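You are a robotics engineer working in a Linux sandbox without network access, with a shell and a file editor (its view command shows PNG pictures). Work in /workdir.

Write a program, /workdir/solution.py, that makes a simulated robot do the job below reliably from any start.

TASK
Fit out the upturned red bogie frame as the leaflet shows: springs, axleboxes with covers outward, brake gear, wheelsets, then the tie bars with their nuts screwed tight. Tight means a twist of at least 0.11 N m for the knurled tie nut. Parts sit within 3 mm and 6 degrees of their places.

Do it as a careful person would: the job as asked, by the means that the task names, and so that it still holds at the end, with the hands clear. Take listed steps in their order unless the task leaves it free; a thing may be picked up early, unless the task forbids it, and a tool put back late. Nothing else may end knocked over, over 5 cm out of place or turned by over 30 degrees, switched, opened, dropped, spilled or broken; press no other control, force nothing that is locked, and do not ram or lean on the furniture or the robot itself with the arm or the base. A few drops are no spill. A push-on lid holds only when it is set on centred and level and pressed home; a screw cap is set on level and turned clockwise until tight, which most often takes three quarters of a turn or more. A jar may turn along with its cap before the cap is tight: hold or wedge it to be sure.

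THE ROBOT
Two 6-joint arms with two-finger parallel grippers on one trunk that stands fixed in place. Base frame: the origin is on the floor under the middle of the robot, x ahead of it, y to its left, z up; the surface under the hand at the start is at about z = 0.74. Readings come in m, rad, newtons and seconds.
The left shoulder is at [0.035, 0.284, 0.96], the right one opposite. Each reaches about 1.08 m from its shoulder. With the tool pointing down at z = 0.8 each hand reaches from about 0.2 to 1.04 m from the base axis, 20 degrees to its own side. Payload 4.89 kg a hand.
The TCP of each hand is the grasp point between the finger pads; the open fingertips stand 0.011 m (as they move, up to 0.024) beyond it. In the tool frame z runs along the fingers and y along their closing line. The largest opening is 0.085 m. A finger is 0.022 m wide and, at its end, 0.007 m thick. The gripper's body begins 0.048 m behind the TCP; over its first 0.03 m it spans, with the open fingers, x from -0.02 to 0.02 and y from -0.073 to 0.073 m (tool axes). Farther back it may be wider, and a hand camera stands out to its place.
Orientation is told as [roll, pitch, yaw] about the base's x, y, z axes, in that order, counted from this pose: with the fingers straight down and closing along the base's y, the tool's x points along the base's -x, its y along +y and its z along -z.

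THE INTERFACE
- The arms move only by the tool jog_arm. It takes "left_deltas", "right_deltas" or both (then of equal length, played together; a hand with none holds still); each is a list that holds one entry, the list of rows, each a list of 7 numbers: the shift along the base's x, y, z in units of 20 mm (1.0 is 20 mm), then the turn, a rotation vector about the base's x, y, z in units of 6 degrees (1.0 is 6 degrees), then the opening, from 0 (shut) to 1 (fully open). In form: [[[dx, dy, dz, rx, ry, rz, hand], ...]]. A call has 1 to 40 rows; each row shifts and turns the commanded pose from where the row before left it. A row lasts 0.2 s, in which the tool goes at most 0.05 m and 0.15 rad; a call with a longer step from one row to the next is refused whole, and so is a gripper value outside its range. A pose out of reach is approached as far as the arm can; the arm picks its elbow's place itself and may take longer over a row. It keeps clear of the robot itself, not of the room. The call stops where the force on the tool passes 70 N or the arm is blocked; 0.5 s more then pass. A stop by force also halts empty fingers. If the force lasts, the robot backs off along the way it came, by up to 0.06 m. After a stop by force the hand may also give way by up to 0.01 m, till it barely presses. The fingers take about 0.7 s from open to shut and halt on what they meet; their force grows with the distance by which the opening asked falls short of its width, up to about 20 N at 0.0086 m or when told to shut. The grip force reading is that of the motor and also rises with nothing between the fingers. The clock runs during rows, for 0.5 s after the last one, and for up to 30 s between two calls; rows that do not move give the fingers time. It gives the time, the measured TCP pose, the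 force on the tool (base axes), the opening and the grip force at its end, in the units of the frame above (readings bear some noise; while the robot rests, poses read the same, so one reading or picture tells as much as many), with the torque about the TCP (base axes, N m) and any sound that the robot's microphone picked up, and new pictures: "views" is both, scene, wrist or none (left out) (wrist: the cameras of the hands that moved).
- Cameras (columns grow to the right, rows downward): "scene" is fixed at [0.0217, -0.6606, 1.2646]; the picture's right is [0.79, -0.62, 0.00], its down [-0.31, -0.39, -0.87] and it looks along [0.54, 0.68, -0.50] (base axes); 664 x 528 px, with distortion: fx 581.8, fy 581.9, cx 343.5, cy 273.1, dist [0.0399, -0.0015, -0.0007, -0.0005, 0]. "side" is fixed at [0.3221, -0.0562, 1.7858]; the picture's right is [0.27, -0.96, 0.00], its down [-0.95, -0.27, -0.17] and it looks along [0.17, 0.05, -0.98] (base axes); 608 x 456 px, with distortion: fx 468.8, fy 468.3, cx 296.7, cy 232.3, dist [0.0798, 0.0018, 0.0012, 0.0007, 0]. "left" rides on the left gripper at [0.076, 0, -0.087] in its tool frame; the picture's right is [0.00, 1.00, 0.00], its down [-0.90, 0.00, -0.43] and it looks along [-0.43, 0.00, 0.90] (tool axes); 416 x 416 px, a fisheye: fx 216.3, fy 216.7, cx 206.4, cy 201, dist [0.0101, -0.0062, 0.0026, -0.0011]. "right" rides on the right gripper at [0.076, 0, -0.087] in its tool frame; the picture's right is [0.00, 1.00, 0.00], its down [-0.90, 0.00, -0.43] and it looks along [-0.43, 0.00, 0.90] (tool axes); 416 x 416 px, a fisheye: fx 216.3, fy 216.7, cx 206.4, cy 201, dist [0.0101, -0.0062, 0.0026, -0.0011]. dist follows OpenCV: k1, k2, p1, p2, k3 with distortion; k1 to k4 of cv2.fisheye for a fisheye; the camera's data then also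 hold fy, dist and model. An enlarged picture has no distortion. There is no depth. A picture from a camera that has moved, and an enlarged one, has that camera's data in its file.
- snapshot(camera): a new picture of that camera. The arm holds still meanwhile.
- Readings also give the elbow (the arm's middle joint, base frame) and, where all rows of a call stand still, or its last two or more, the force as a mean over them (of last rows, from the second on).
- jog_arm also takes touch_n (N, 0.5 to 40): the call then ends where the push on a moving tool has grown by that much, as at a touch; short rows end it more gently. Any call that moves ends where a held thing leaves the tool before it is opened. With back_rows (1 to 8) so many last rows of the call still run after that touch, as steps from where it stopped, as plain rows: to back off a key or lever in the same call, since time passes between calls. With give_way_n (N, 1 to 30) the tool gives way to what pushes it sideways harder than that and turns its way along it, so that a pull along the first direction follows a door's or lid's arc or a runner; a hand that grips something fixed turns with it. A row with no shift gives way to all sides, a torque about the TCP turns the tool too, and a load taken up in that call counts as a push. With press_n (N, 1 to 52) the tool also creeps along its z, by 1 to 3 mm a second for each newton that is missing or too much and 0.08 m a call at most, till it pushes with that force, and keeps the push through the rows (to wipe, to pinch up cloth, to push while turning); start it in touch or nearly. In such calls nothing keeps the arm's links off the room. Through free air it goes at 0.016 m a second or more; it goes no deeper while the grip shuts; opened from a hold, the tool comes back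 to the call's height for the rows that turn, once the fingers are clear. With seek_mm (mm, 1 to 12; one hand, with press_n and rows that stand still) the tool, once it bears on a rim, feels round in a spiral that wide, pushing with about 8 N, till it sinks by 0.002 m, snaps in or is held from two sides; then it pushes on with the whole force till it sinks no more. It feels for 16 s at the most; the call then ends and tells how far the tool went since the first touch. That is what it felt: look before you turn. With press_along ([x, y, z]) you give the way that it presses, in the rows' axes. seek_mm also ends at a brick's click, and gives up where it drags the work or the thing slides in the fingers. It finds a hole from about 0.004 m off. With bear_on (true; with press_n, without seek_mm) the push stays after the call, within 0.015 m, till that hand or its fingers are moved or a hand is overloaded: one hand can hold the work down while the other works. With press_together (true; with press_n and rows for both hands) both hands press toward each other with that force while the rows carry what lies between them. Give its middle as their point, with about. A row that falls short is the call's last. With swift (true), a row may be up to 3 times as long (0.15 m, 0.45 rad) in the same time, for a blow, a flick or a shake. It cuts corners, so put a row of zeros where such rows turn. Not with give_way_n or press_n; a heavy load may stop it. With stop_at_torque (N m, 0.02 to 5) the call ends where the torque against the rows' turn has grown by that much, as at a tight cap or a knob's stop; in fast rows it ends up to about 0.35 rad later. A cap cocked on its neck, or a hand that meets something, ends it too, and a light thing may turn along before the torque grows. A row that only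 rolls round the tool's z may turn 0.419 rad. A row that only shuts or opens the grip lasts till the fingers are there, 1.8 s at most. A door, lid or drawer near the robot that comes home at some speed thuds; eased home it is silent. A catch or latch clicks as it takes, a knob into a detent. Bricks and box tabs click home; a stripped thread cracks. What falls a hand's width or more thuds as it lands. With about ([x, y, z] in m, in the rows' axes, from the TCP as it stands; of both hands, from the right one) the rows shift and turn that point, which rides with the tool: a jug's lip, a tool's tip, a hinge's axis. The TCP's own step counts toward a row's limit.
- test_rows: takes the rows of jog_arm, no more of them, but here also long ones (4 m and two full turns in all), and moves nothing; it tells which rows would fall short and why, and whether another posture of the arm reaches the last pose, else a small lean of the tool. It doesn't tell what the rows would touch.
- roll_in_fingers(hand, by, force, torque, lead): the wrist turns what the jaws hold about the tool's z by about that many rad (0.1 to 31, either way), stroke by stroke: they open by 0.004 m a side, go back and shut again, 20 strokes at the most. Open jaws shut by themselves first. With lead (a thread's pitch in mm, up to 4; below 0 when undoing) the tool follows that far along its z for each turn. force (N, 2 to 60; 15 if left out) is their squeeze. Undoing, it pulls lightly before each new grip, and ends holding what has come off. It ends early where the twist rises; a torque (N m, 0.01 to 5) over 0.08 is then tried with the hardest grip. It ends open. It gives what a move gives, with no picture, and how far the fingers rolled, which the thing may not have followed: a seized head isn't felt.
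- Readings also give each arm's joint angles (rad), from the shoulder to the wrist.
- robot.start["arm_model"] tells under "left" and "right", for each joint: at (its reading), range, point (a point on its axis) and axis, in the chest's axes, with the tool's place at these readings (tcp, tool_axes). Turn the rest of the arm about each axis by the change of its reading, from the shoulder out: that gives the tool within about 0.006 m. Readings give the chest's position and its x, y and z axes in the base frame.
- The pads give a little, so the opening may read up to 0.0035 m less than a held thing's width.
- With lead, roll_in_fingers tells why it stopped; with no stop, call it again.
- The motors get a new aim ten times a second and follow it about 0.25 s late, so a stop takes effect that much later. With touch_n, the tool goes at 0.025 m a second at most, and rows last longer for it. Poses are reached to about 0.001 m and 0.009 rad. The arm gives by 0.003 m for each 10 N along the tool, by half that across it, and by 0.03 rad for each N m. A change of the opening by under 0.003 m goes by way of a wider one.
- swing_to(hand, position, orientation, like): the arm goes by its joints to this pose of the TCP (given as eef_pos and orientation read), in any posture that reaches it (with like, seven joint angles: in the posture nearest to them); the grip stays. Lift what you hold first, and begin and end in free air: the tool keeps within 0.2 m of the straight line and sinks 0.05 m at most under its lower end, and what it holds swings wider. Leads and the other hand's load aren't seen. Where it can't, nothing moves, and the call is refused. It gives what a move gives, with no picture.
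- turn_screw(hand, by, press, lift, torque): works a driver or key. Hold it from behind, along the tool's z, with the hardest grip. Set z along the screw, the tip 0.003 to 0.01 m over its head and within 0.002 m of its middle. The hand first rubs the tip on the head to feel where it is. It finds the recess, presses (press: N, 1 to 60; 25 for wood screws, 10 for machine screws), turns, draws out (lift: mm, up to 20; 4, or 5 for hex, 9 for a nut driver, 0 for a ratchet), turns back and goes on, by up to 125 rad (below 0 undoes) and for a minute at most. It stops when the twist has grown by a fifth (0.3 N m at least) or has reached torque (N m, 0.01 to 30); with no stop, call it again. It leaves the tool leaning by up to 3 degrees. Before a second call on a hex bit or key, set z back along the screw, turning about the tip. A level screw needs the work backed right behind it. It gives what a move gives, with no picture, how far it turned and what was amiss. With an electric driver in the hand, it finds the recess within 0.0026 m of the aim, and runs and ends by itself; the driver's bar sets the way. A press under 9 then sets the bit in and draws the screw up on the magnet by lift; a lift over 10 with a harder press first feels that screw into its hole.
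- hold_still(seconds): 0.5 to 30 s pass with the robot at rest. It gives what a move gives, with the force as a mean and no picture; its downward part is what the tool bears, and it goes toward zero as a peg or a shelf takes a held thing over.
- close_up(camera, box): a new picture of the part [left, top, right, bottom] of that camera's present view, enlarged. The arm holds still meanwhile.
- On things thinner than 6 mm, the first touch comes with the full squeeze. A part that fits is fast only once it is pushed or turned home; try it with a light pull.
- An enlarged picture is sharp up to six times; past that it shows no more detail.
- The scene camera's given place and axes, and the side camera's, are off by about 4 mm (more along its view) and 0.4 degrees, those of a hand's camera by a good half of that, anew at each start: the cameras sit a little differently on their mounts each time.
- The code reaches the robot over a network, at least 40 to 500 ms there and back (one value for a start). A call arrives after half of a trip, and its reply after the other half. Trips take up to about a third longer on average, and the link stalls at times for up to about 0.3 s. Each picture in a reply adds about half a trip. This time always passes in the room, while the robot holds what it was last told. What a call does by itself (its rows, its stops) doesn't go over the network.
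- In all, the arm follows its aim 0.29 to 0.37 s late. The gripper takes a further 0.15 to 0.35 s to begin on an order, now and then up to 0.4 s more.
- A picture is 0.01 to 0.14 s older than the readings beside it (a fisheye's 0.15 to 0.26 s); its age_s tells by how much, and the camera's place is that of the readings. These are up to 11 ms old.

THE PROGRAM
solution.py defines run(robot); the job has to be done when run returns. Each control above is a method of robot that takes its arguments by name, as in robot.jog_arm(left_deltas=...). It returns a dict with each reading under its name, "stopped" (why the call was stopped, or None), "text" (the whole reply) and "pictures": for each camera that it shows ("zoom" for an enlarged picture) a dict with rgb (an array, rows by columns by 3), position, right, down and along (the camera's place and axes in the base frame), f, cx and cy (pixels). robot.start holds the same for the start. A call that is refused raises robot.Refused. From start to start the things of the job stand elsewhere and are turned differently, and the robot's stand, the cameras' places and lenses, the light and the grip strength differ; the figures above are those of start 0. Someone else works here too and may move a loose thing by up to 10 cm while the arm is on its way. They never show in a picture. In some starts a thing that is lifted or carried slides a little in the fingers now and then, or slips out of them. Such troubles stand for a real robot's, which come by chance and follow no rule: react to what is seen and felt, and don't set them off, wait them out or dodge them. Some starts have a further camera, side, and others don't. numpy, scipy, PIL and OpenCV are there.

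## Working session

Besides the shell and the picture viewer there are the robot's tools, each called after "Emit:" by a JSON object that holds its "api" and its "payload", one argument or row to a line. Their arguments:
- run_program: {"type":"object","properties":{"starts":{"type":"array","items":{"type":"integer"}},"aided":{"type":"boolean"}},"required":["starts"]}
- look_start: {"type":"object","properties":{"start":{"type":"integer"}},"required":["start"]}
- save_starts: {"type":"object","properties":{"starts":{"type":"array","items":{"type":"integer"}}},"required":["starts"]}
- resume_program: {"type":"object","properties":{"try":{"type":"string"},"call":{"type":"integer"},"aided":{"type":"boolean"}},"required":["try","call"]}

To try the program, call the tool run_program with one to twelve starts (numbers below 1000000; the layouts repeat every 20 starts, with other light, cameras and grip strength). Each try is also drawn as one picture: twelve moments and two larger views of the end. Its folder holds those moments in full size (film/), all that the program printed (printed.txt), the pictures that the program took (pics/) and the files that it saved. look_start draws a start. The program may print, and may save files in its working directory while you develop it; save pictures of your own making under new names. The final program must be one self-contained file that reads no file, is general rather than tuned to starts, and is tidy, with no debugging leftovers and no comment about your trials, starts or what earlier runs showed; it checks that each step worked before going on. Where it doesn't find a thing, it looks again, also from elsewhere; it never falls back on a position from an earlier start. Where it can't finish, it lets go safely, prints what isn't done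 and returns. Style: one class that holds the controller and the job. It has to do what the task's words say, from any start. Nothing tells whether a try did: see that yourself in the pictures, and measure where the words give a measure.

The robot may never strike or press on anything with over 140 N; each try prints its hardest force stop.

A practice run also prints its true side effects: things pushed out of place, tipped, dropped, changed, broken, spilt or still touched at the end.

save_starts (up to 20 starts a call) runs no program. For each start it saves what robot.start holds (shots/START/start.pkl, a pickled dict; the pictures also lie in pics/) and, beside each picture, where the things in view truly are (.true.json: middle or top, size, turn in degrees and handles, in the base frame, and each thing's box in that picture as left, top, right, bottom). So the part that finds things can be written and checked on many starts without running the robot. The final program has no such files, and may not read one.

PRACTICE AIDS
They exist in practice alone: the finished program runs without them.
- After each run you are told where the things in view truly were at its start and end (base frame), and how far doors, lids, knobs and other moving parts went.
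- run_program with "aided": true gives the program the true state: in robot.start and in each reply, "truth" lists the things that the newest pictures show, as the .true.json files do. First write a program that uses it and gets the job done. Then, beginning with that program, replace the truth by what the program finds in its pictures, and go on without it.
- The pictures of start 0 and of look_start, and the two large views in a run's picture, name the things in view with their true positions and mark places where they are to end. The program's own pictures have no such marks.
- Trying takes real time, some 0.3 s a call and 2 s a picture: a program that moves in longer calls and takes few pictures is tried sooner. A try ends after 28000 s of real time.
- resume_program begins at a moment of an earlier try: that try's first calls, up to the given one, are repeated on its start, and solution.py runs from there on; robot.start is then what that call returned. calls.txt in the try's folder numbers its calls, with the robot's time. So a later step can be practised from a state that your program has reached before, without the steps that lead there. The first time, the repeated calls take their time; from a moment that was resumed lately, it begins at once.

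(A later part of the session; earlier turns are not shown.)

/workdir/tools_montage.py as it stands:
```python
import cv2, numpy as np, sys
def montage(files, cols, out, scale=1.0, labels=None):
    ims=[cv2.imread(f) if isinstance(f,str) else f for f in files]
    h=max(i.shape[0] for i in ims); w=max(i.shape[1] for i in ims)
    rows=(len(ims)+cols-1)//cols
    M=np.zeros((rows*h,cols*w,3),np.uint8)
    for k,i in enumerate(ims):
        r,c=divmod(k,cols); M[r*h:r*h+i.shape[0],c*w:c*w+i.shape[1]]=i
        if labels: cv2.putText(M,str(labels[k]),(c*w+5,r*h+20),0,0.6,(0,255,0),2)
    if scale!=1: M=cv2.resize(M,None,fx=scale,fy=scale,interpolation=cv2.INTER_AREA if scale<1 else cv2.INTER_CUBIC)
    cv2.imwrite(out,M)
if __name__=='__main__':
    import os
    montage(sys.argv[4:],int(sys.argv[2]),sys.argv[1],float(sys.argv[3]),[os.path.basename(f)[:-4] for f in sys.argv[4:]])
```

View /workdir/tmp/a.png

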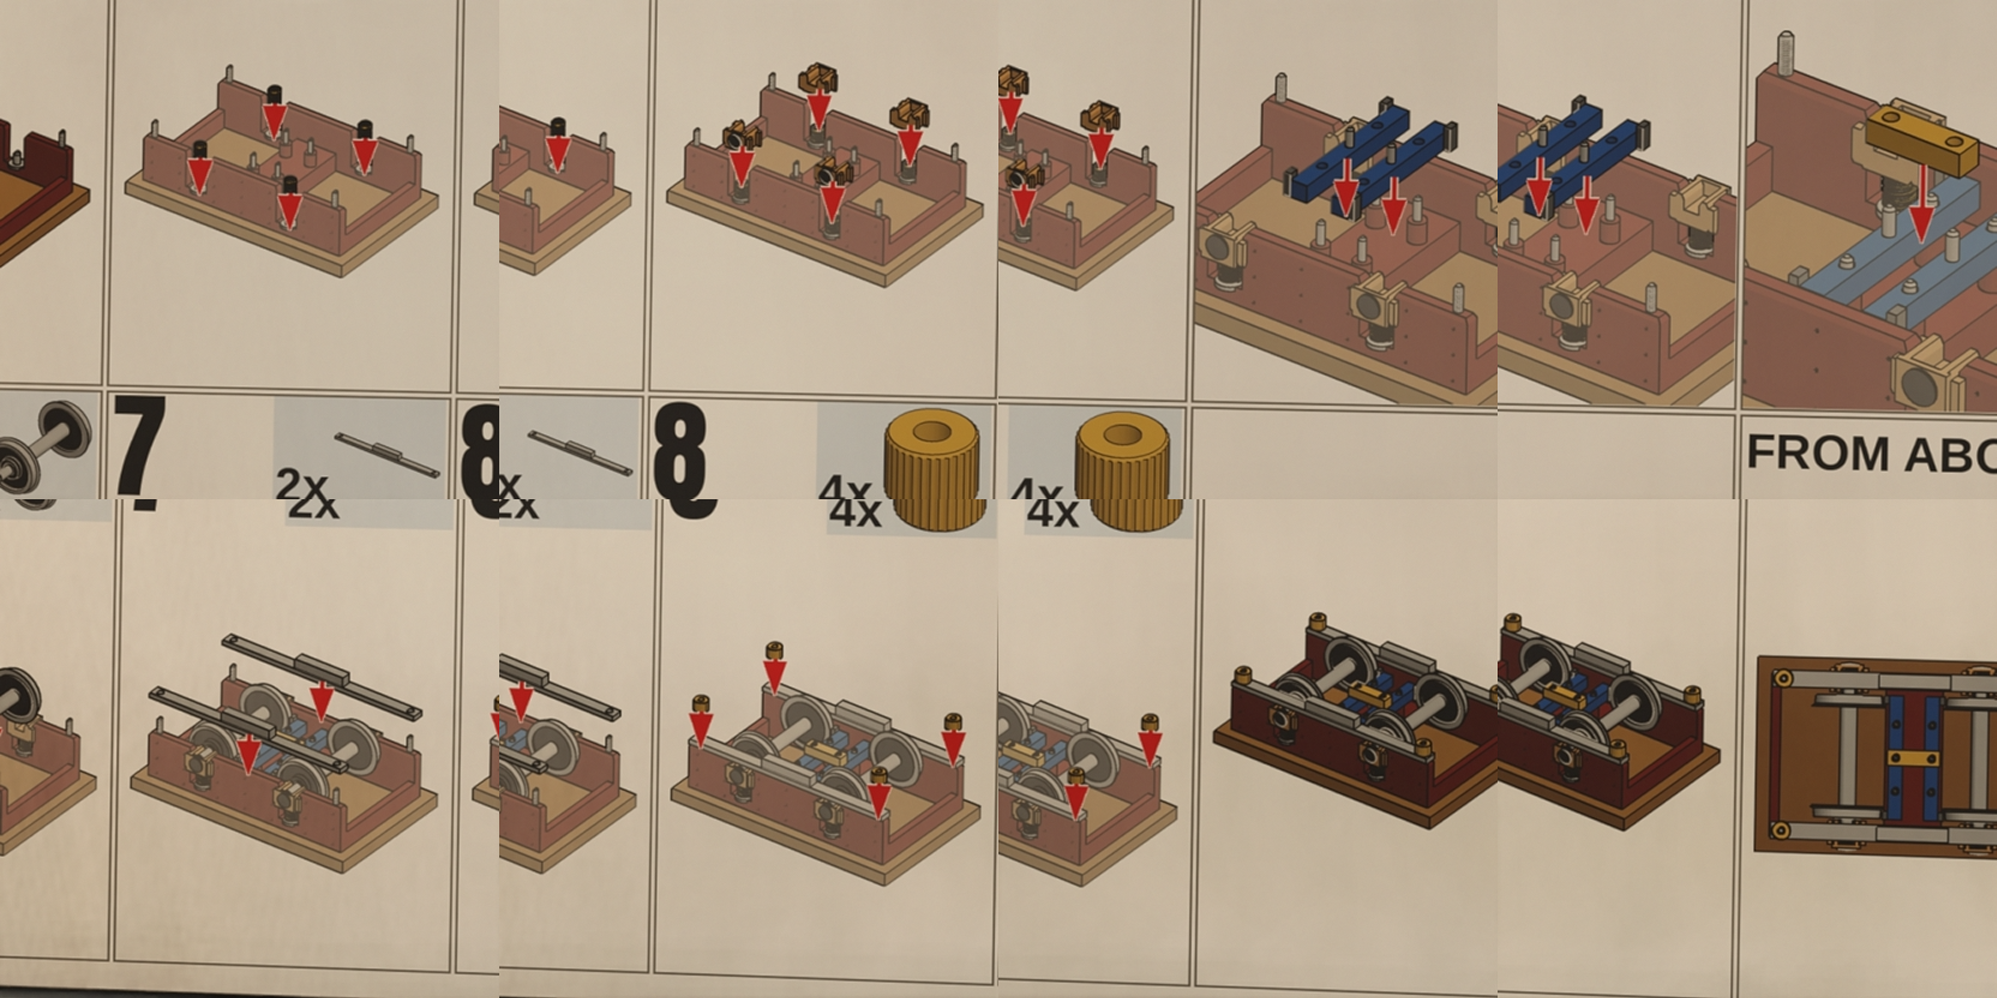

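View /workdir/tmp/b.png

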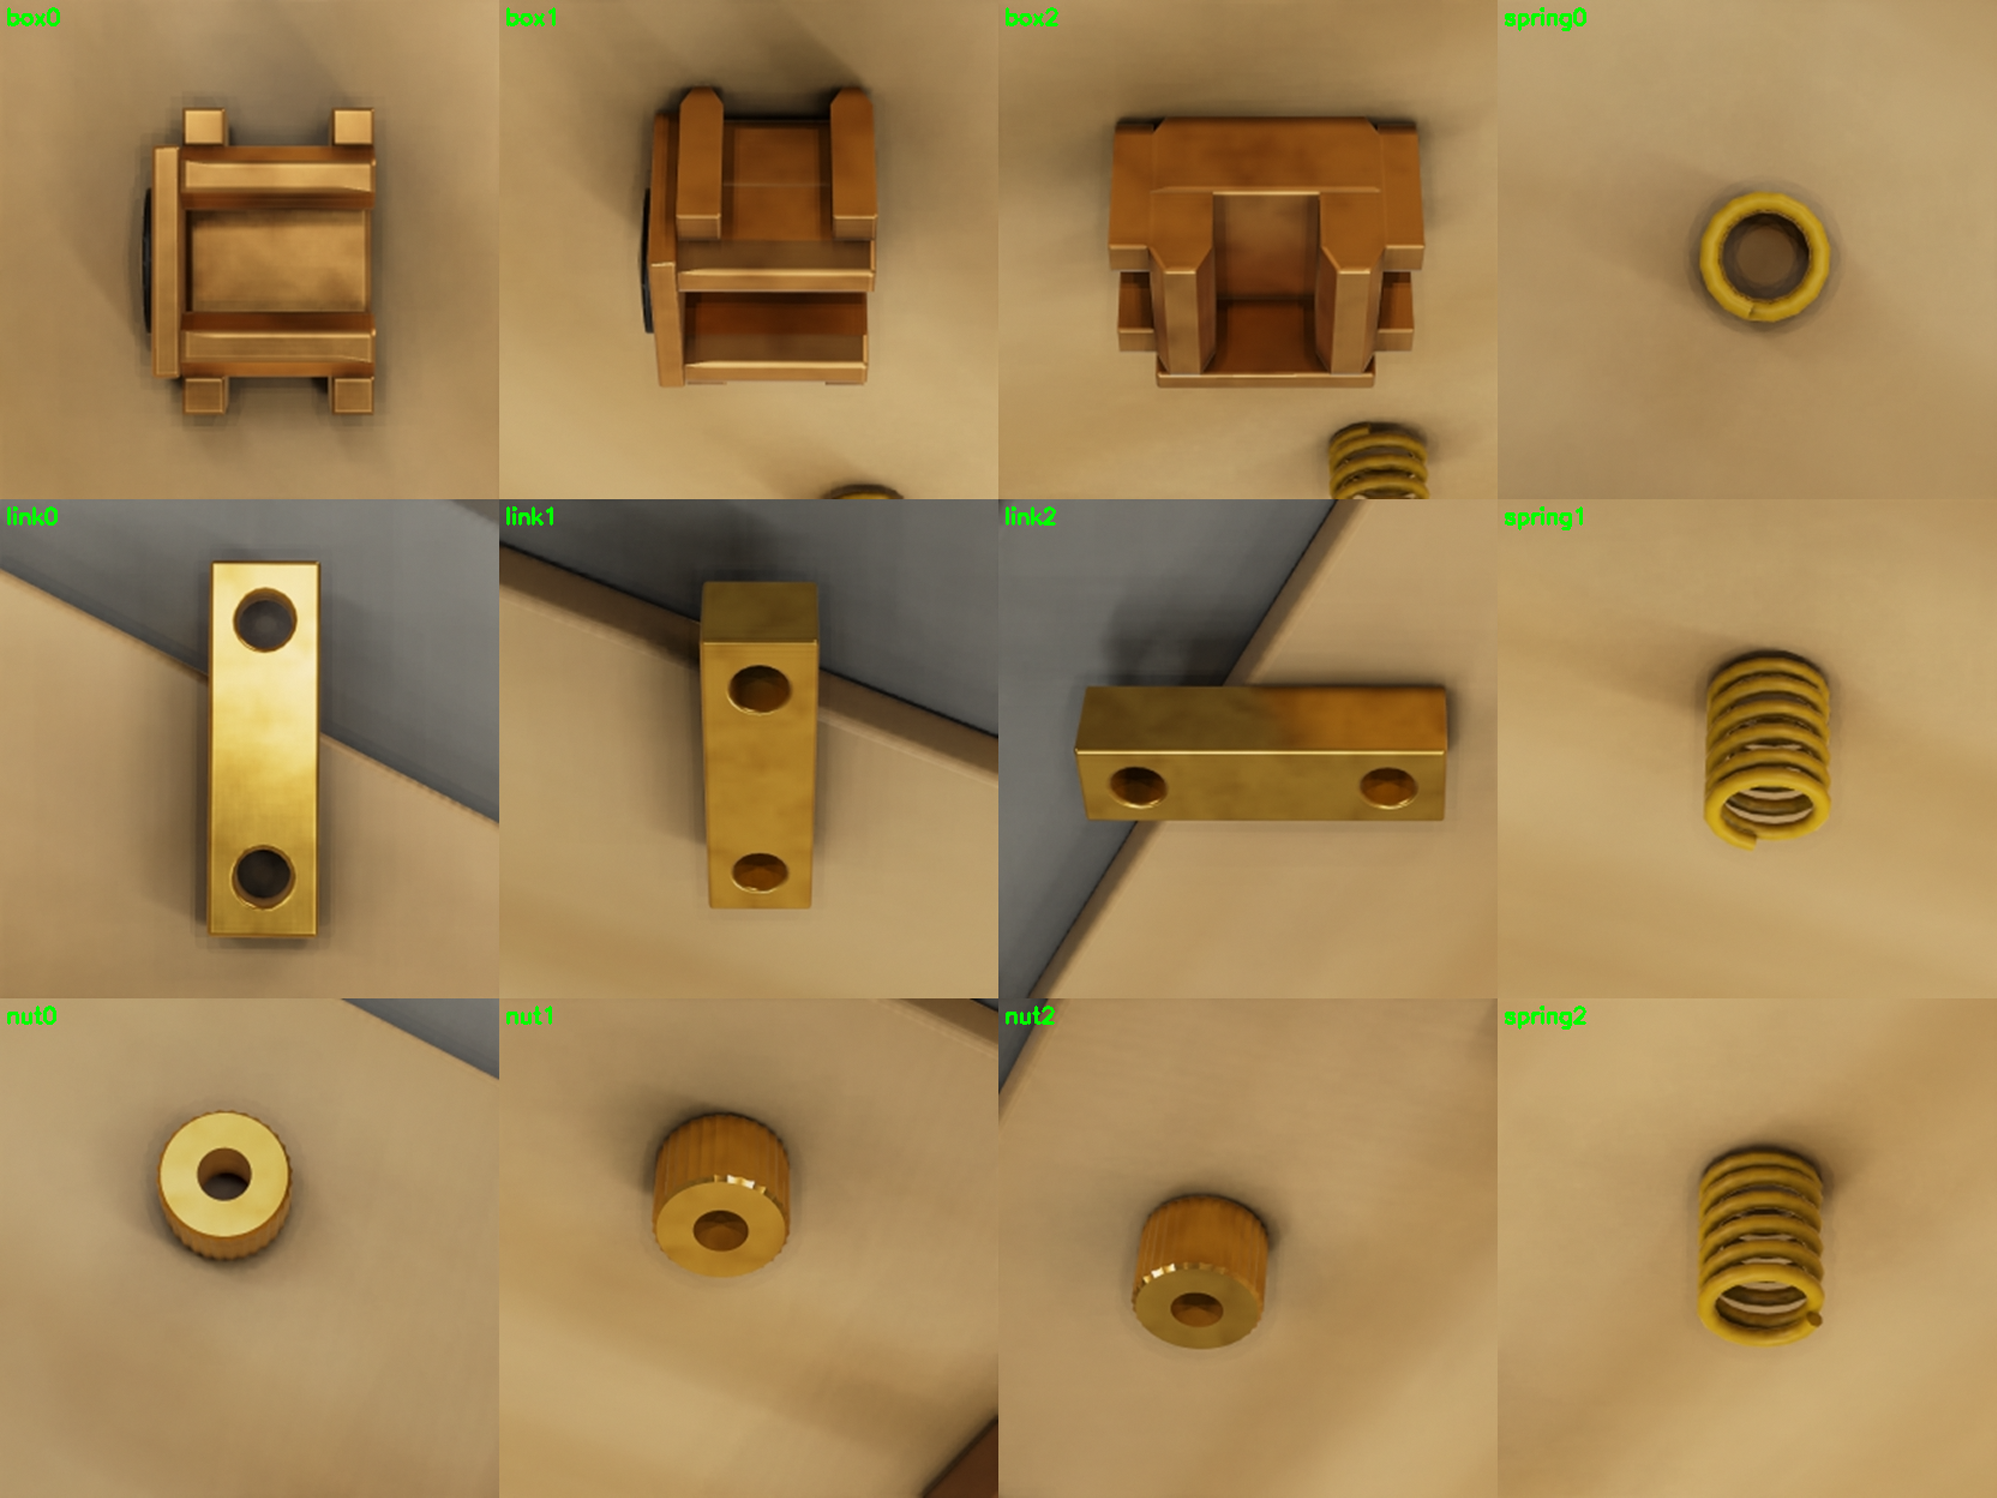

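View /workdir/tmp/c.png

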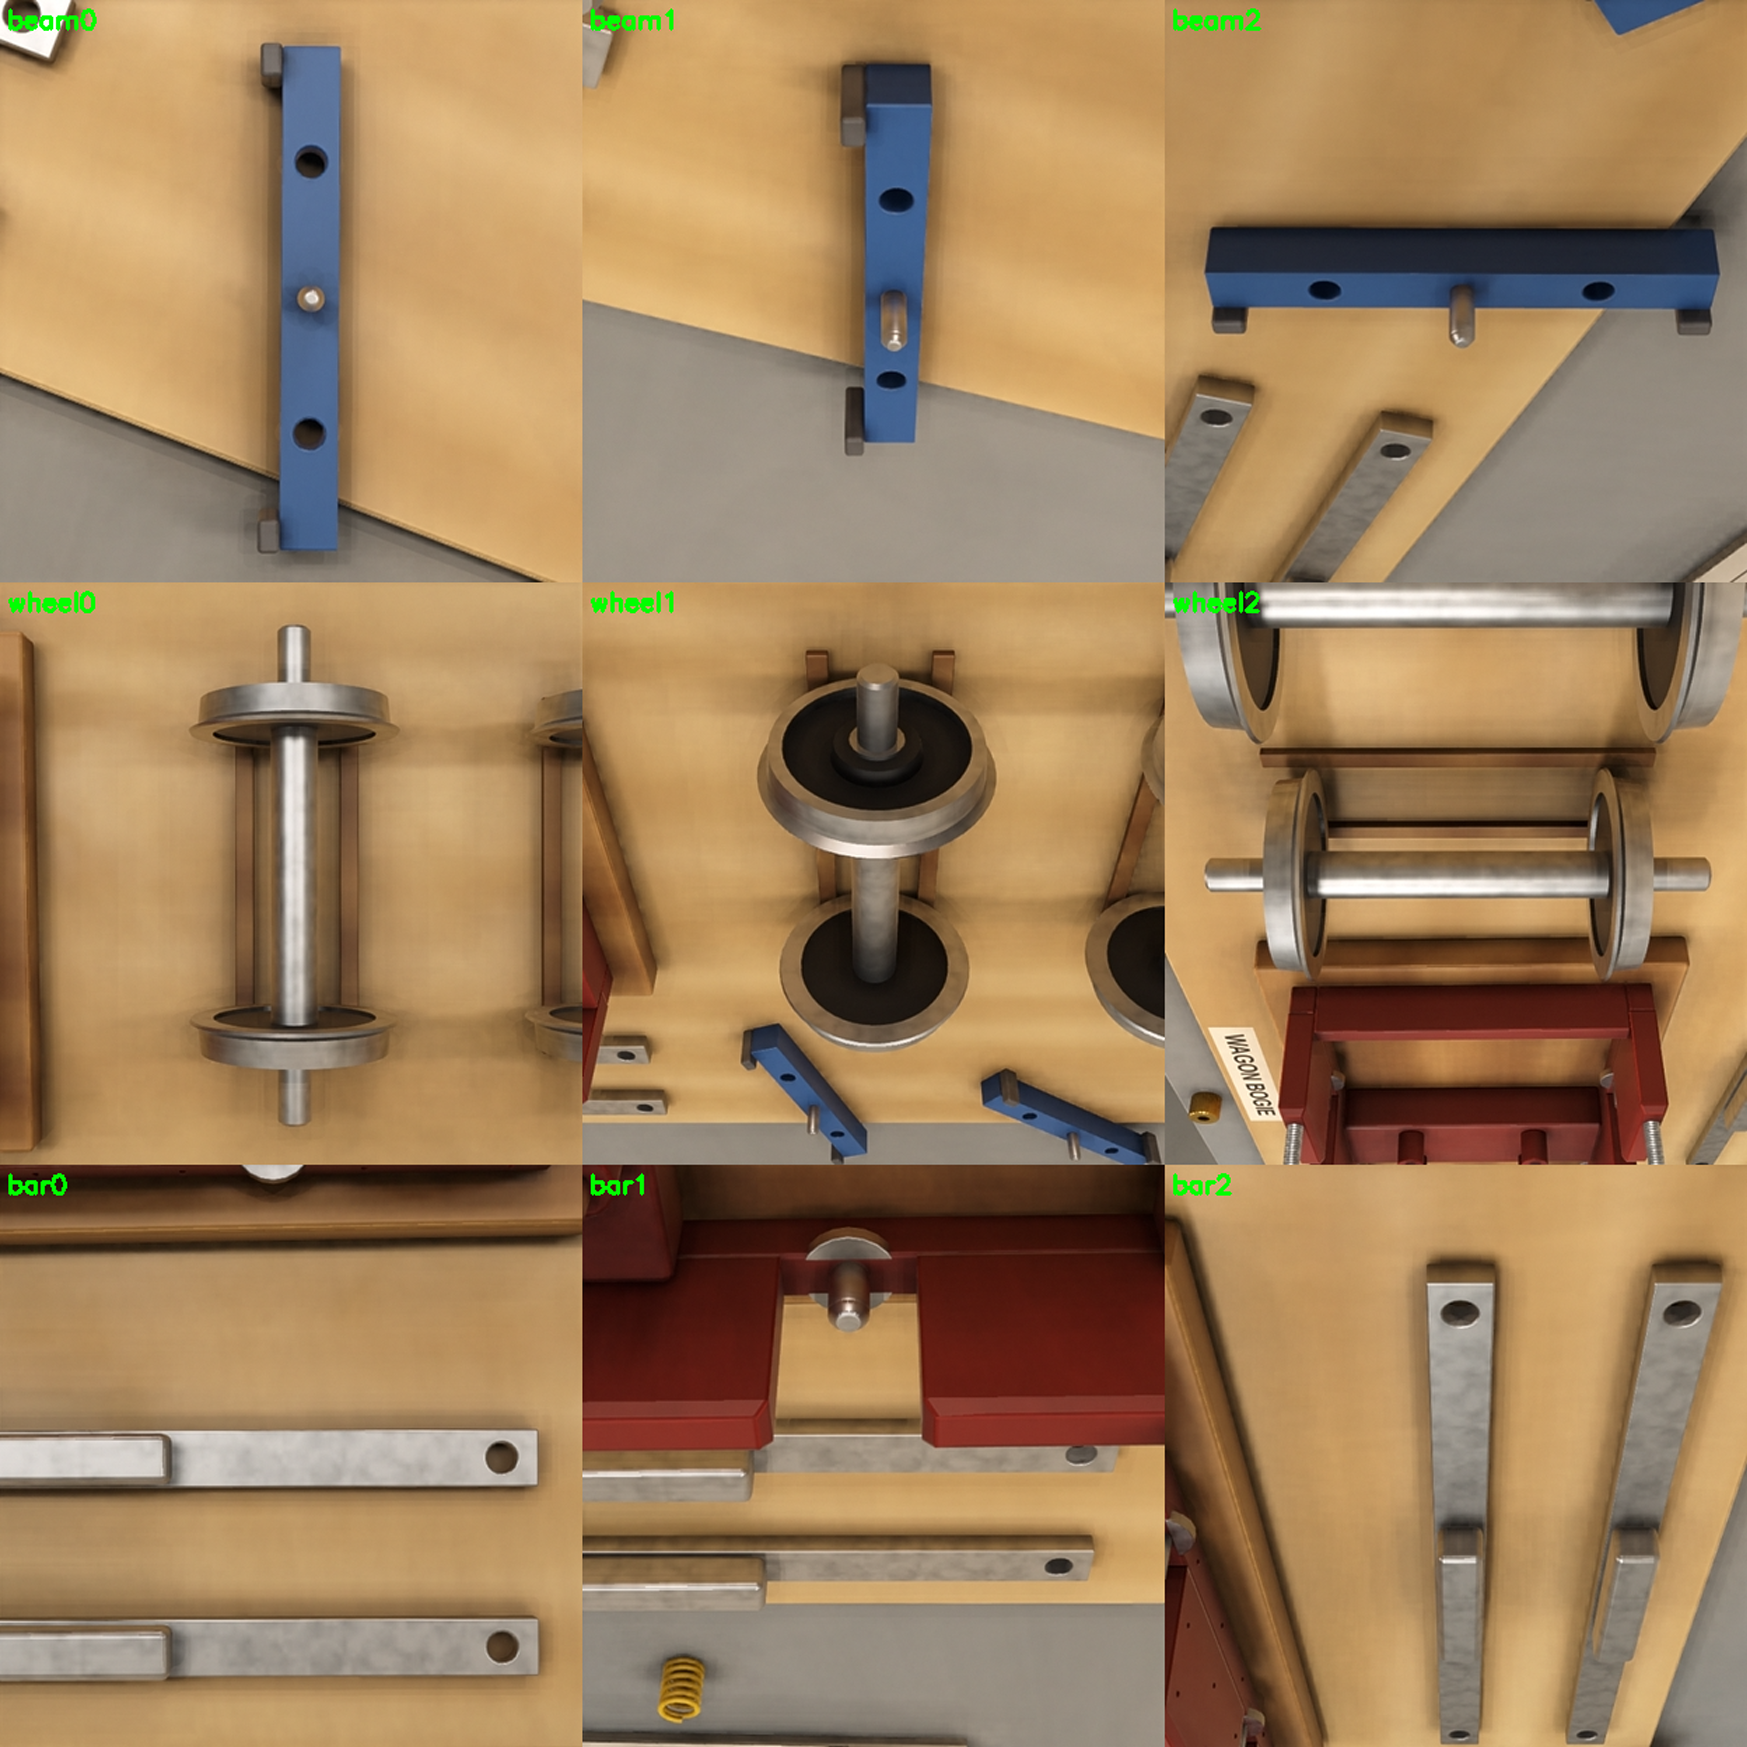

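```bash
cd /workdir; cat > ortho.py <<'E'
import numpy as np, cv2, pickle
def load(f): return pickle.load(open(f,'rb'))
def proj(p,X):
    A=np.array([p['right'],p['down'],p['along']]); v=(X-p['position'])@A.T
    return np.stack([p['cx']+p['f']*v[...,0]/v[...,2],p['cy']+p['f']*v[...,1]/v[...,2]],-1)
def plane(p,o,u,v,hu,hv,res,grid=10):
    a=np.arange(-hu,hu,res); b=np.arange(-hv,hv,res)
    X=np.array(o)+a[None,:,None]*np.array(u)*1e-3+b[:,None,None]*np.array(v)*1e-3
    m=proj(p,X).astype(np.float32); im=cv2.remap(p['rgb'][...,::-1].copy(),m[...,0],m[...,1],cv2.INTER_CUBIC)
    im=(255*(im/255.)**.7).astype(np.uint8); ov=im.copy()
    for k in range(-int(hu//grid)*grid,int(hu)+1,grid):
        x=int(round((k+hu)/res)); cv2.line(ov,(x,0),(x,im.shape[0]),(0,255,0),1); cv2.putText(im,str(k),(x+2,12),0,.4,(255,255,255),1); cv2.putText(ov,str(k),(x+2,12),0,.4,(255,255,255),1)
    for k in range(-int(hv//grid)*grid,int(hv)+1,grid):
        y=int(round((k+hv)/res)); cv2.line(ov,(0,y),(im.shape[1],y),(0,255,0),1); cv2.putText(im,str(k),(2,y-2),0,.4,(255,255,255),1); cv2.putText(ov,str(k),(2,y-2),0,.4,(255,255,255),1)
    return cv2.addWeighted(im,.7,ov,.3,0)
E
python3 -c "
from ortho import *
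from tools_montage import montage
d='runs/003_start0/'
a=plane(load(d+'fr1_a.pkl'),[.505-.070,-.09,.80],[0,1,0],[0,0,-1],55,50,.16)
b=plane(load(d+'fr0_a.pkl'),[.505-.060,-.09,.815],[0,1,0],[1,0,0],55,50,.16)
c=[cv2.resize((255*(cv2.imread(d+n+'.png')/255)**.7).astype(np.uint8),(624,624),interpolation=cv2.INTER_CUBIC) for n in ['fr2_b','fr1_c','fr2_c','fr4_all']]
montage([a,b]+c,3,'tmp/a.png',.95)
"
```

```text
(no output)
```

View /workdir/tmp/a.png

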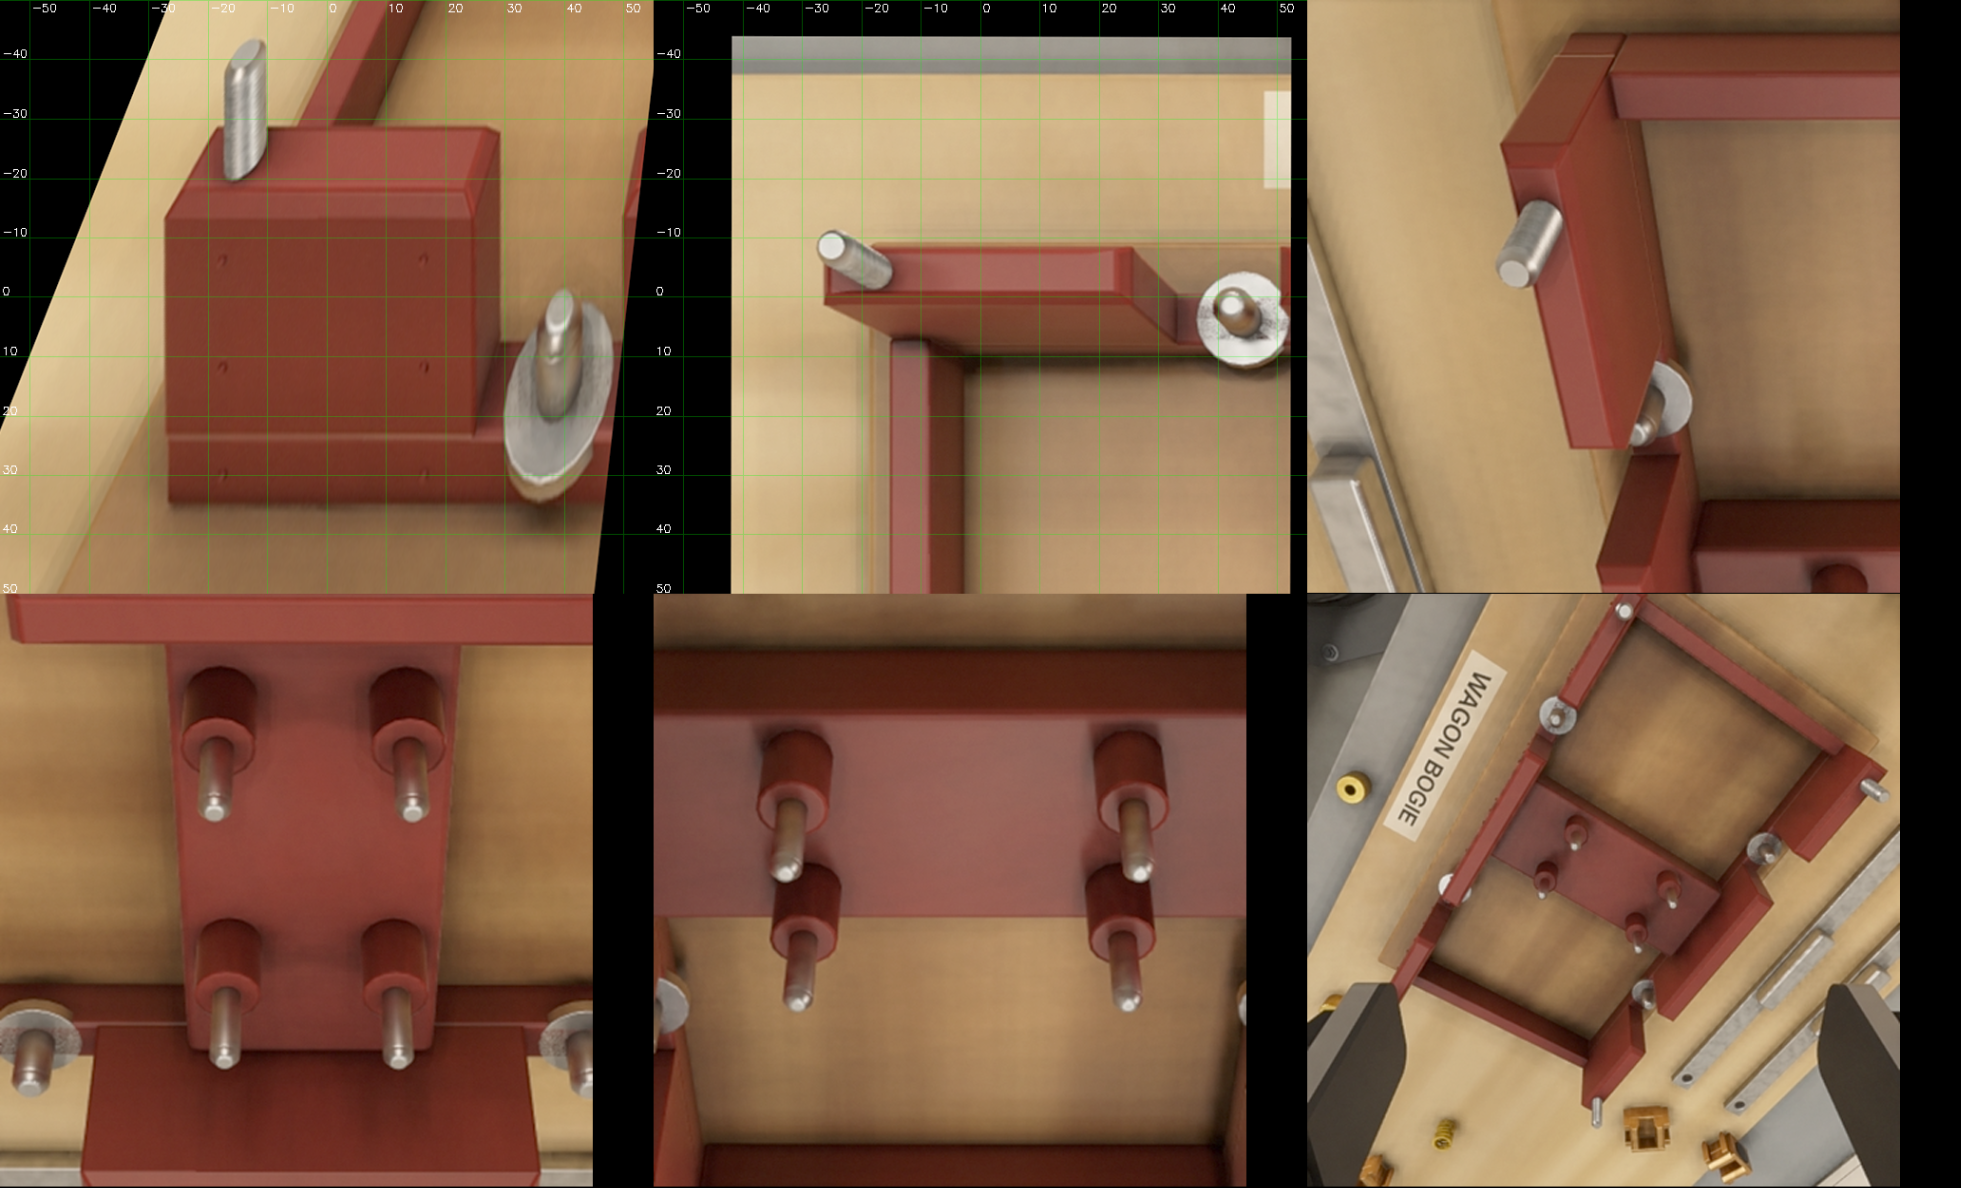

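```bash
cd /workdir; cat > core.py <<'E'
import itertools
from types import SimpleNamespace as Record

import cv2
import numpy as np
from scipy.spatial import ConvexHull
from scipy.spatial.transform import Rotation

MM = 1e-3
X, Y, Z = np.eye(3)
SIGNS = list(itertools.product((-1, 1), repeat=2))


def unit(v):
    return v / (np.linalg.norm(v, axis=-1, keepdims=True) + 1e-12)


def pose(shift=(0, 0, 0), turn=(0, 0, 0)):
    T = np.eye(4)
    turn = np.asarray(turn, float)
    T[:3, :3] = turn if turn.ndim == 2 else cv2.Rodrigues(turn)[0]
    T[:3, 3] = shift
    return T


def inverse(T):
    return pose(-T[:3, :3].T @ T[:3, 3], T[:3, :3].T)


def apply(T, points):
    return np.asarray(points) @ T[:3, :3].T + T[:3, 3]


def turn_between(A, B):
    return Rotation.from_matrix(B[:3, :3] @ A[:3, :3].T).as_rotvec()


def nudged(T, shift=(0, 0, 0), turn=(0, 0, 0)):
    return pose(T[:3, 3] + shift, pose(turn=turn)[:3, :3] @ T[:3, :3])


def block(x, y, length, width, low, high, top=(0, 0, 0), foot=(0, 0, 0)):
    levels = [(foot[0], foot[1], low), (0, 0, low + foot[2]), (0, 0, high - top[2]), (top[0], top[1], high)]
    return MM * np.array([[x + i * (length / 2 - a), y + j * (width / 2 - b), z] for a, b, z in levels for i, j in SIGNS])


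def rod(x, y, low, high, radius, top_radius=None):
    return MM * np.array([x, y, low, high, radius, top_radius or radius])


def circle(x, y, z, radius, count):
    a = np.arange(count) * 2 * np.pi / count
    out = np.c_[np.cos(a), np.sin(a), 0 * a]
    return [x, y, z] + radius * out, np.cross(Z, out)


def shape(blocks=(), rods=(), rings=(), pitch=1.0):
    pitch *= MM
    edges, hulls = [], [ConvexHull(b) for b in blocks]
    for hull in hulls:
        for face, others in enumerate(hull.neighbors):
            for k, other in enumerate(others):
                if face < other and hull.equations[face, :3] @ hull.equations[other, :3] < 0.99:
                    a, b = hull.points[np.delete(hull.simplices[face], k)]
                    count = max(1, round(np.linalg.norm(b - a) / pitch))
                    edges.append((a + np.outer((np.arange(count) + 0.5) / count, b - a), np.tile(unit(b - a), (count, 1))))
    rims = {tuple(MM * np.array(r)) for r in rings}
    for x, y, low, high, r0, r1 in rods:
        hulls.append(ConvexHull(np.r_[circle(x, y, low, r0, 16)[0], circle(x, y, high, r1, 16)[0]]))
        rims |= {(x, y, low, r0), (x, y, high, r1)}
    faces = [np.unique(h.equations.round(7), axis=0) for h in hulls]
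    s = Record(planes=np.concatenate(faces), first=np.cumsum([0] + [len(f) for f in faces[:-1]]), rods=rods, pitch=pitch,
               corners=np.concatenate([h.points[h.vertices] for h in hulls]))
    if edges:
        points, along = map(np.concatenate, zip(*edges))
        u = unit(np.cross(along, [0.53, 0.31, 0.79]))
        solid = np.mean([distance(s, points + 0.2 * MM * (np.cos(a) * u + np.sin(a) * np.cross(along, u))) < 0
                         for a in np.arange(32) * np.pi / 16], axis=0)
        crease = (abs(solid - 0.5) > 0.04) & (solid < 0.9)
        edges = [(points[crease], along[crease])]
    edges += [circle(*r, max(12, round(2 * np.pi * r[3] / pitch))) for r in sorted(rims)]
    s.points, s.along = map(np.concatenate, zip(*edges))
    s.radius = np.linalg.norm(s.corners, axis=1).max()
    return s


def distance(s, points):
    return np.maximum.reduceat(points @ s.planes[:, :3].T + s.planes[:, 3], s.first, axis=1).min(axis=1)


def hidden(s, points, eye, grow=-0.12 * MM):
    near = (points @ s.planes[:, :3].T + s.planes[:, 3] - grow).astype(np.float32)
    far = (s.planes[:, :3] @ eye + s.planes[:, 3] - grow).astype(np.float32)
    falling = near > far
    with np.errstate(divide="ignore", invalid="ignore"):
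        cut = near / (near - far)
    enter = np.maximum.reduceat(np.where(near > 0, np.where(falling, cut, 2), 0), s.first, axis=1)
    leave = np.minimum.reduceat(np.where((far > 0) & ~falling, cut, 1), s.first, axis=1)
    return (enter < leave).any(axis=1)


def outline(s, eye):
    points, along = [s.points], [s.along]
    for x, y, low, high, r0, r1 in s.rods:
        away = np.hypot(eye[0] - x, eye[1] - y)
        reach = r0 + (r1 - r0) * (eye[2] - low) / (high - low)
        if away > 1.5 * abs(reach):
            count = max(2, round((high - low) / min(s.pitch, 2 * MM)))
            for sign in (-1, 1):
                angle = np.arctan2(eye[1] - y, eye[0] - x) + sign * np.arccos(reach / away)
                out = np.array([np.cos(angle), np.sin(angle), 0])
                a, b = [x, y, low] + r0 * out, [x, y, high] + r1 * out
                points.append(a + np.outer((np.arange(count) + 0.5) / count, b - a))
                along.append(np.tile(unit(b - a), (count, 1)))
    points, along = np.concatenate(points), np.concatenate(along)
    keep = abs(np.sum(unit(points - eye) * along, axis=1)) < 0.97
    keep[keep] = ~hidden(s, points[keep], eye)
    return points[keep], along[keep]


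def make_view(picture, camera):
    rgb = picture["rgb"].astype(np.float32)
    tone = np.log(cv2.GaussianBlur(rgb, (0, 0), 0.8) + 20)
    grey = tone.mean(axis=2, keepdims=True)
    tone = grey + 2.0 * (tone - grey)
    gx, gy = (cv2.Scharr(tone, -1, *d) / 32 for d in ((1, 0), (0, 1)))
    tensor = np.dstack([(gx * gx - gy * gy).mean(axis=2), 2 * (gx * gy).mean(axis=2)])
    axes = np.array([picture["right"], picture["down"], picture["along"]]).T
    return Record(rgb=rgb, tensor=tensor, camera=camera, f=picture["f"], centre=np.array([picture["cx"], picture["cy"]]),
                  given=pose(picture["position"], Rotation.from_matrix(axes).as_matrix()), screens=[])


def eye_pose(view):
    return view.given @ view.camera.fix


def project(view, points):
    p = apply(inverse(eye_pose(view)), points)
    return view.centre + view.f * p[..., :2] / np.maximum(p[..., 2:], 0.01)


def edges_in(view, s, T, screens=()):
    eye = eye_pose(view)[:3, 3]
    points, along = outline(s, apply(inverse(T), eye))
    world = apply(T, points)
    uv = project(view, world)
    keep = ((uv > 3) & (uv < np.array(view.rgb.shape[1::-1]) - 4)).all(axis=1)
    for other, place, grow in [*view.screens, *screens]:
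        back = inverse(place)
        keep[keep] = ~hidden(other, apply(back, world[keep]), apply(back, eye), grow)
    return points[keep], along[keep]


def normals_in(view, T, points, along):
    uv = project(view, apply(T, points))
    step = unit(project(view, apply(T, points + 0.1 * MM * along)) - uv)
    return uv, step[:, ::-1] * [1, -1]


def profiles(view, uv, normal, reach):
    grid = (uv[:, None] + np.arange(-reach, reach + 1)[:, None] * normal[:, None]).astype(np.float32)
    t = cv2.remap(view.tensor, grid, None, cv2.INTER_LINEAR)
    c, s = normal[:, :1] ** 2 - normal[:, 1:] ** 2, 2 * normal[:, :1] * normal[:, 1:]
    return np.sqrt(np.maximum(t[..., 0] * c + t[..., 1] * s - 0.8 * abs(t[..., 1] * c - t[..., 0] * s), 0))


def nearest_edges(view, uv, normal, spread):
    reach = int(2.5 * spread + 2)
    p = profiles(view, uv, normal, reach)
    before, mid, after = p[:, :-2], p[:, 1:-1], p[:, 2:]
    peak = (mid > before) & (mid >= after)
    offset = np.arange(1 - reach, reach) + peak * 0.5 * (after - before) / np.maximum(2 * mid - before - after, 1e-9)
    near = peak * np.exp(-0.5 * (offset / spread) ** 2)
    best = np.arange(len(uv)), (near * mid / (mid + 0.05)).argmax(axis=1)
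    return offset[best], near[best] * mid[best] ** 2 / (mid[best] ** 2 + 0.015 ** 2)
E
cat > ba.py <<'E'
from core import *
import pickle
def load(f,cam): 
    p=pickle.load(open(f,'rb')); v=make_view(p,cam); v.read=p.get('read'); v.name=f; return v
def bundle(groups,cams,spreads=(3,2,1.2,.7,.4,.25,.2),level=True,verbose=False):
    # groups: Record(s,T,views)
    n=6*(len(groups)+len(cams))
    for sp in spreads:
        E=[[edges_in(v,g.s,g.T) for v in g.views] for g in groups]
        for it in range(3):
            H=np.eye(n)*1e-3; b=np.zeros(n)
            for gi,g in enumerate(groups):
                g.scores=[]
                for v,(P,A) in zip(g.views,E[gi]):
                    if len(P)<3: g.scores.append(0); continue
                    C=eye_pose(v); W=apply(g.T,P); pc=apply(inverse(C),W)
                    uv,nn=normals_in(v,g.T,P,A); s=max(1.,sp*MM*v.f/pc[:,2].mean())
                    d,w=nearest_edges(v,uv,nn,s); g.scores.append(w.mean())
                    gc=np.c_[nn,-(nn*pc[:,:2]).sum(1)/pc[:,2]]*v.f/pc[:,2:]; gw=gc@C[:3,:3].T
                    J=np.zeros((len(P),n)); J[:,6*gi:6*gi+6]=np.c_[gw,np.cross(W-g.T[:3,3],gw)]
                    for ci,c in enumerate(cams):
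                        if c is v.camera: k=6*(len(groups)+ci); J[:,k:k+6]=-np.c_[gc,np.cross(pc,gc)]
                    w=w/s**2*.2
                    H+=J.T@(J*w[:,None]); b+=J.T@(w*d)
                if getattr(g,'level',level): H[6*gi+3,6*gi+3]+=1e14; H[6*gi+4,6*gi+4]+=1e14
                for k in range(3,6): H[6*gi+k,6*gi+k]+=100
            for ci,c in enumerate(cams):
                k=6*(len(groups)+ci); pw=np.r_[[1/.003**2]*3,[1/.005**2]*3]
                H[k:k+6,k:k+6]+=np.diag(pw); b[k:k+6]-=pw*np.r_[c.fix[:3,3],turn_between(np.eye(4),c.fix)]
            x=np.linalg.solve(H,b)
            for gi,g in enumerate(groups): g.T=nudged(g.T,x[6*gi:6*gi+3],x[6*gi+3:6*gi+6])
            for ci,c in enumerate(cams): k=6*(len(groups)+ci); c.fix=c.fix@pose(x[k:k+3],x[k+3:k+6])
def fmt(T): return '%s %s'%((T[:3,3]*1000).round(2),np.degrees(turn_between(np.eye(4),T)).round(2))
def overlay(v,items,k=2,gamma=.75):
    im=cv2.resize((255*(v.rgb[...,::-1]/255)**gamma).astype(np.uint8),None,fx=k,fy=k,interpolation=cv2.INTER_CUBIC)
    for s,T in items:
        P,A=edges_in(v,s,T)
        for u in (project(v,apply(T,P))+.5)*k-.5: cv2.circle(im,tuple(int(x) for x in (u*16).round()),12,(0,255,0),-1,cv2.LINE_AA,4)
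    return im
def response(s,groups):
    tot=0;n=0
    for g in groups:
        for v in g.views:
            P,A=edges_in(v,s,g.T)
            if len(P)<3: continue
            d,w=nearest_edges(v,*normals_in(v,g.T,P,A),1.2); tot+=(w-.35).sum(); n+=len(P)
    return tot
def scan(build,par,groups,names=None,steps=(-1.5,-1,-.5,0,.5,1,1.5)):
    for k in names or par:
        r=[]
        for d in steps:
            try: r.append(response(build(**{**par,k:par[k]+d}),groups))
            except Exception as e: r.append(-1e9)
        r=np.array(r); par[k]=round(par[k]+steps[r.argmax()],2)
        print(k,par[k],(r-r.max()).round().astype(int),end=' | ',flush=True)
    print()
E
cat > fitframe.py <<'E'
from ba import *
from tools_montage import montage
def frame(wy=64,wt=10,L=118,sx=53,sw=26,zb=12,zs=24,zt=66,cx=2,cy=1.5,cz=3,stx=110,stz=84,sr=3,dr=9,pr=4,pz=38,bw=22,bz=32,bx=16,by=28,br=6,boz=45,qr=2.5,qz=60,ex=114,ew=8,ez=30):
    B=[block(0,0,264,164,0,zb),block(0,0,2*bw,2*wy,zb,bz)]; R=[]
    for j in(-1,1):
        B+=[block(0,j*wy,2*L,wt,zb,zs),block(0,j*wy,2*sx-sw,wt,zs,zt,(cx,cy,cz)),block(j*ex,0,ew,2*wy-wt,zb,ez)]
    for i,j in SIGNS:
        B.append(block(i*(L+sx+sw/2)/2,j*wy,L-sx-sw/2,wt,zs,zt,(cx,cy,cz)))
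        R+=[rod(i*stx,j*wy,zt,stz-1,sr),rod(i*stx,j*wy,stz-1,stz,sr,sr-1),rod(i*sx,j*wy,zs-2,zs,dr),rod(i*sx,j*wy,zs,pz-2,pr),rod(i*sx,j*wy,pz-2,pz,pr,pr-2),
            rod(i*bx,j*by,bz,boz,br),rod(i*bx,j*by,boz,qz-1.5,qr),rod(i*bx,j*by,qz-1.5,qz,qr,qr-1.3)]
    return shape(B,R,pitch=4)
if __name__=='__main__':
    import inspect,time
    par={k:v.default for k,v in inspect.signature(frame).parameters.items()}
    cam=Record(fix=np.eye(4)); d='runs/003_start0/'
    V=[load(f'{d}fr{i}_{k}.pkl',cam) for i in range(6) for k in ('all','a','b','c')]
    t=time.time(); g=Record(s=frame(),T=pose([.505,0,.749],-Z*np.pi/2),views=V[::4]); print(time.time()-t,len(g.s.points),len(g.s.planes))
    bundle([g],[cam]); print(time.time()-t,fmt(g.T),fmt(cam.fix),np.round(g.scores,2))
    g.views=V; bundle([g],[cam],(1,.5,.3)); print(time.time()-t,fmt(g.T),fmt(cam.fix),np.round(g.scores,2))
    montage([overlay(V[i],[(g.s,g.T)],1.5) for i in (4,5,7,10,16,21)],3,'tmp/a.png')
E
python3 fitframe.py
```

```text
0.23989105224609375 2406 672
1.1701452732086182 [504.77   0.82 749.51] [  0.     0.   -89.98] [-0.97 -0.73  0.79] [-0.19 -0.17 -0.11] [0.46 0.37 0.55 0.49 0.47 0.58]
2.672184467315674 [5.0474e+02 6.6000e-01 7.4939e+02] [  0.     0.   -90.21] [-0.6  -0.56  1.03] [-0.12 -0.25  0.13] [0.46 0.35 0.22 0.33 0.37 0.36 0.29 0.24 0.55 0.42 0.44 0.41 0.48 0.35
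 0.39 0.37 0.47 0.33 0.32 0.32 0.57 0.47 0.44 0.35]
```

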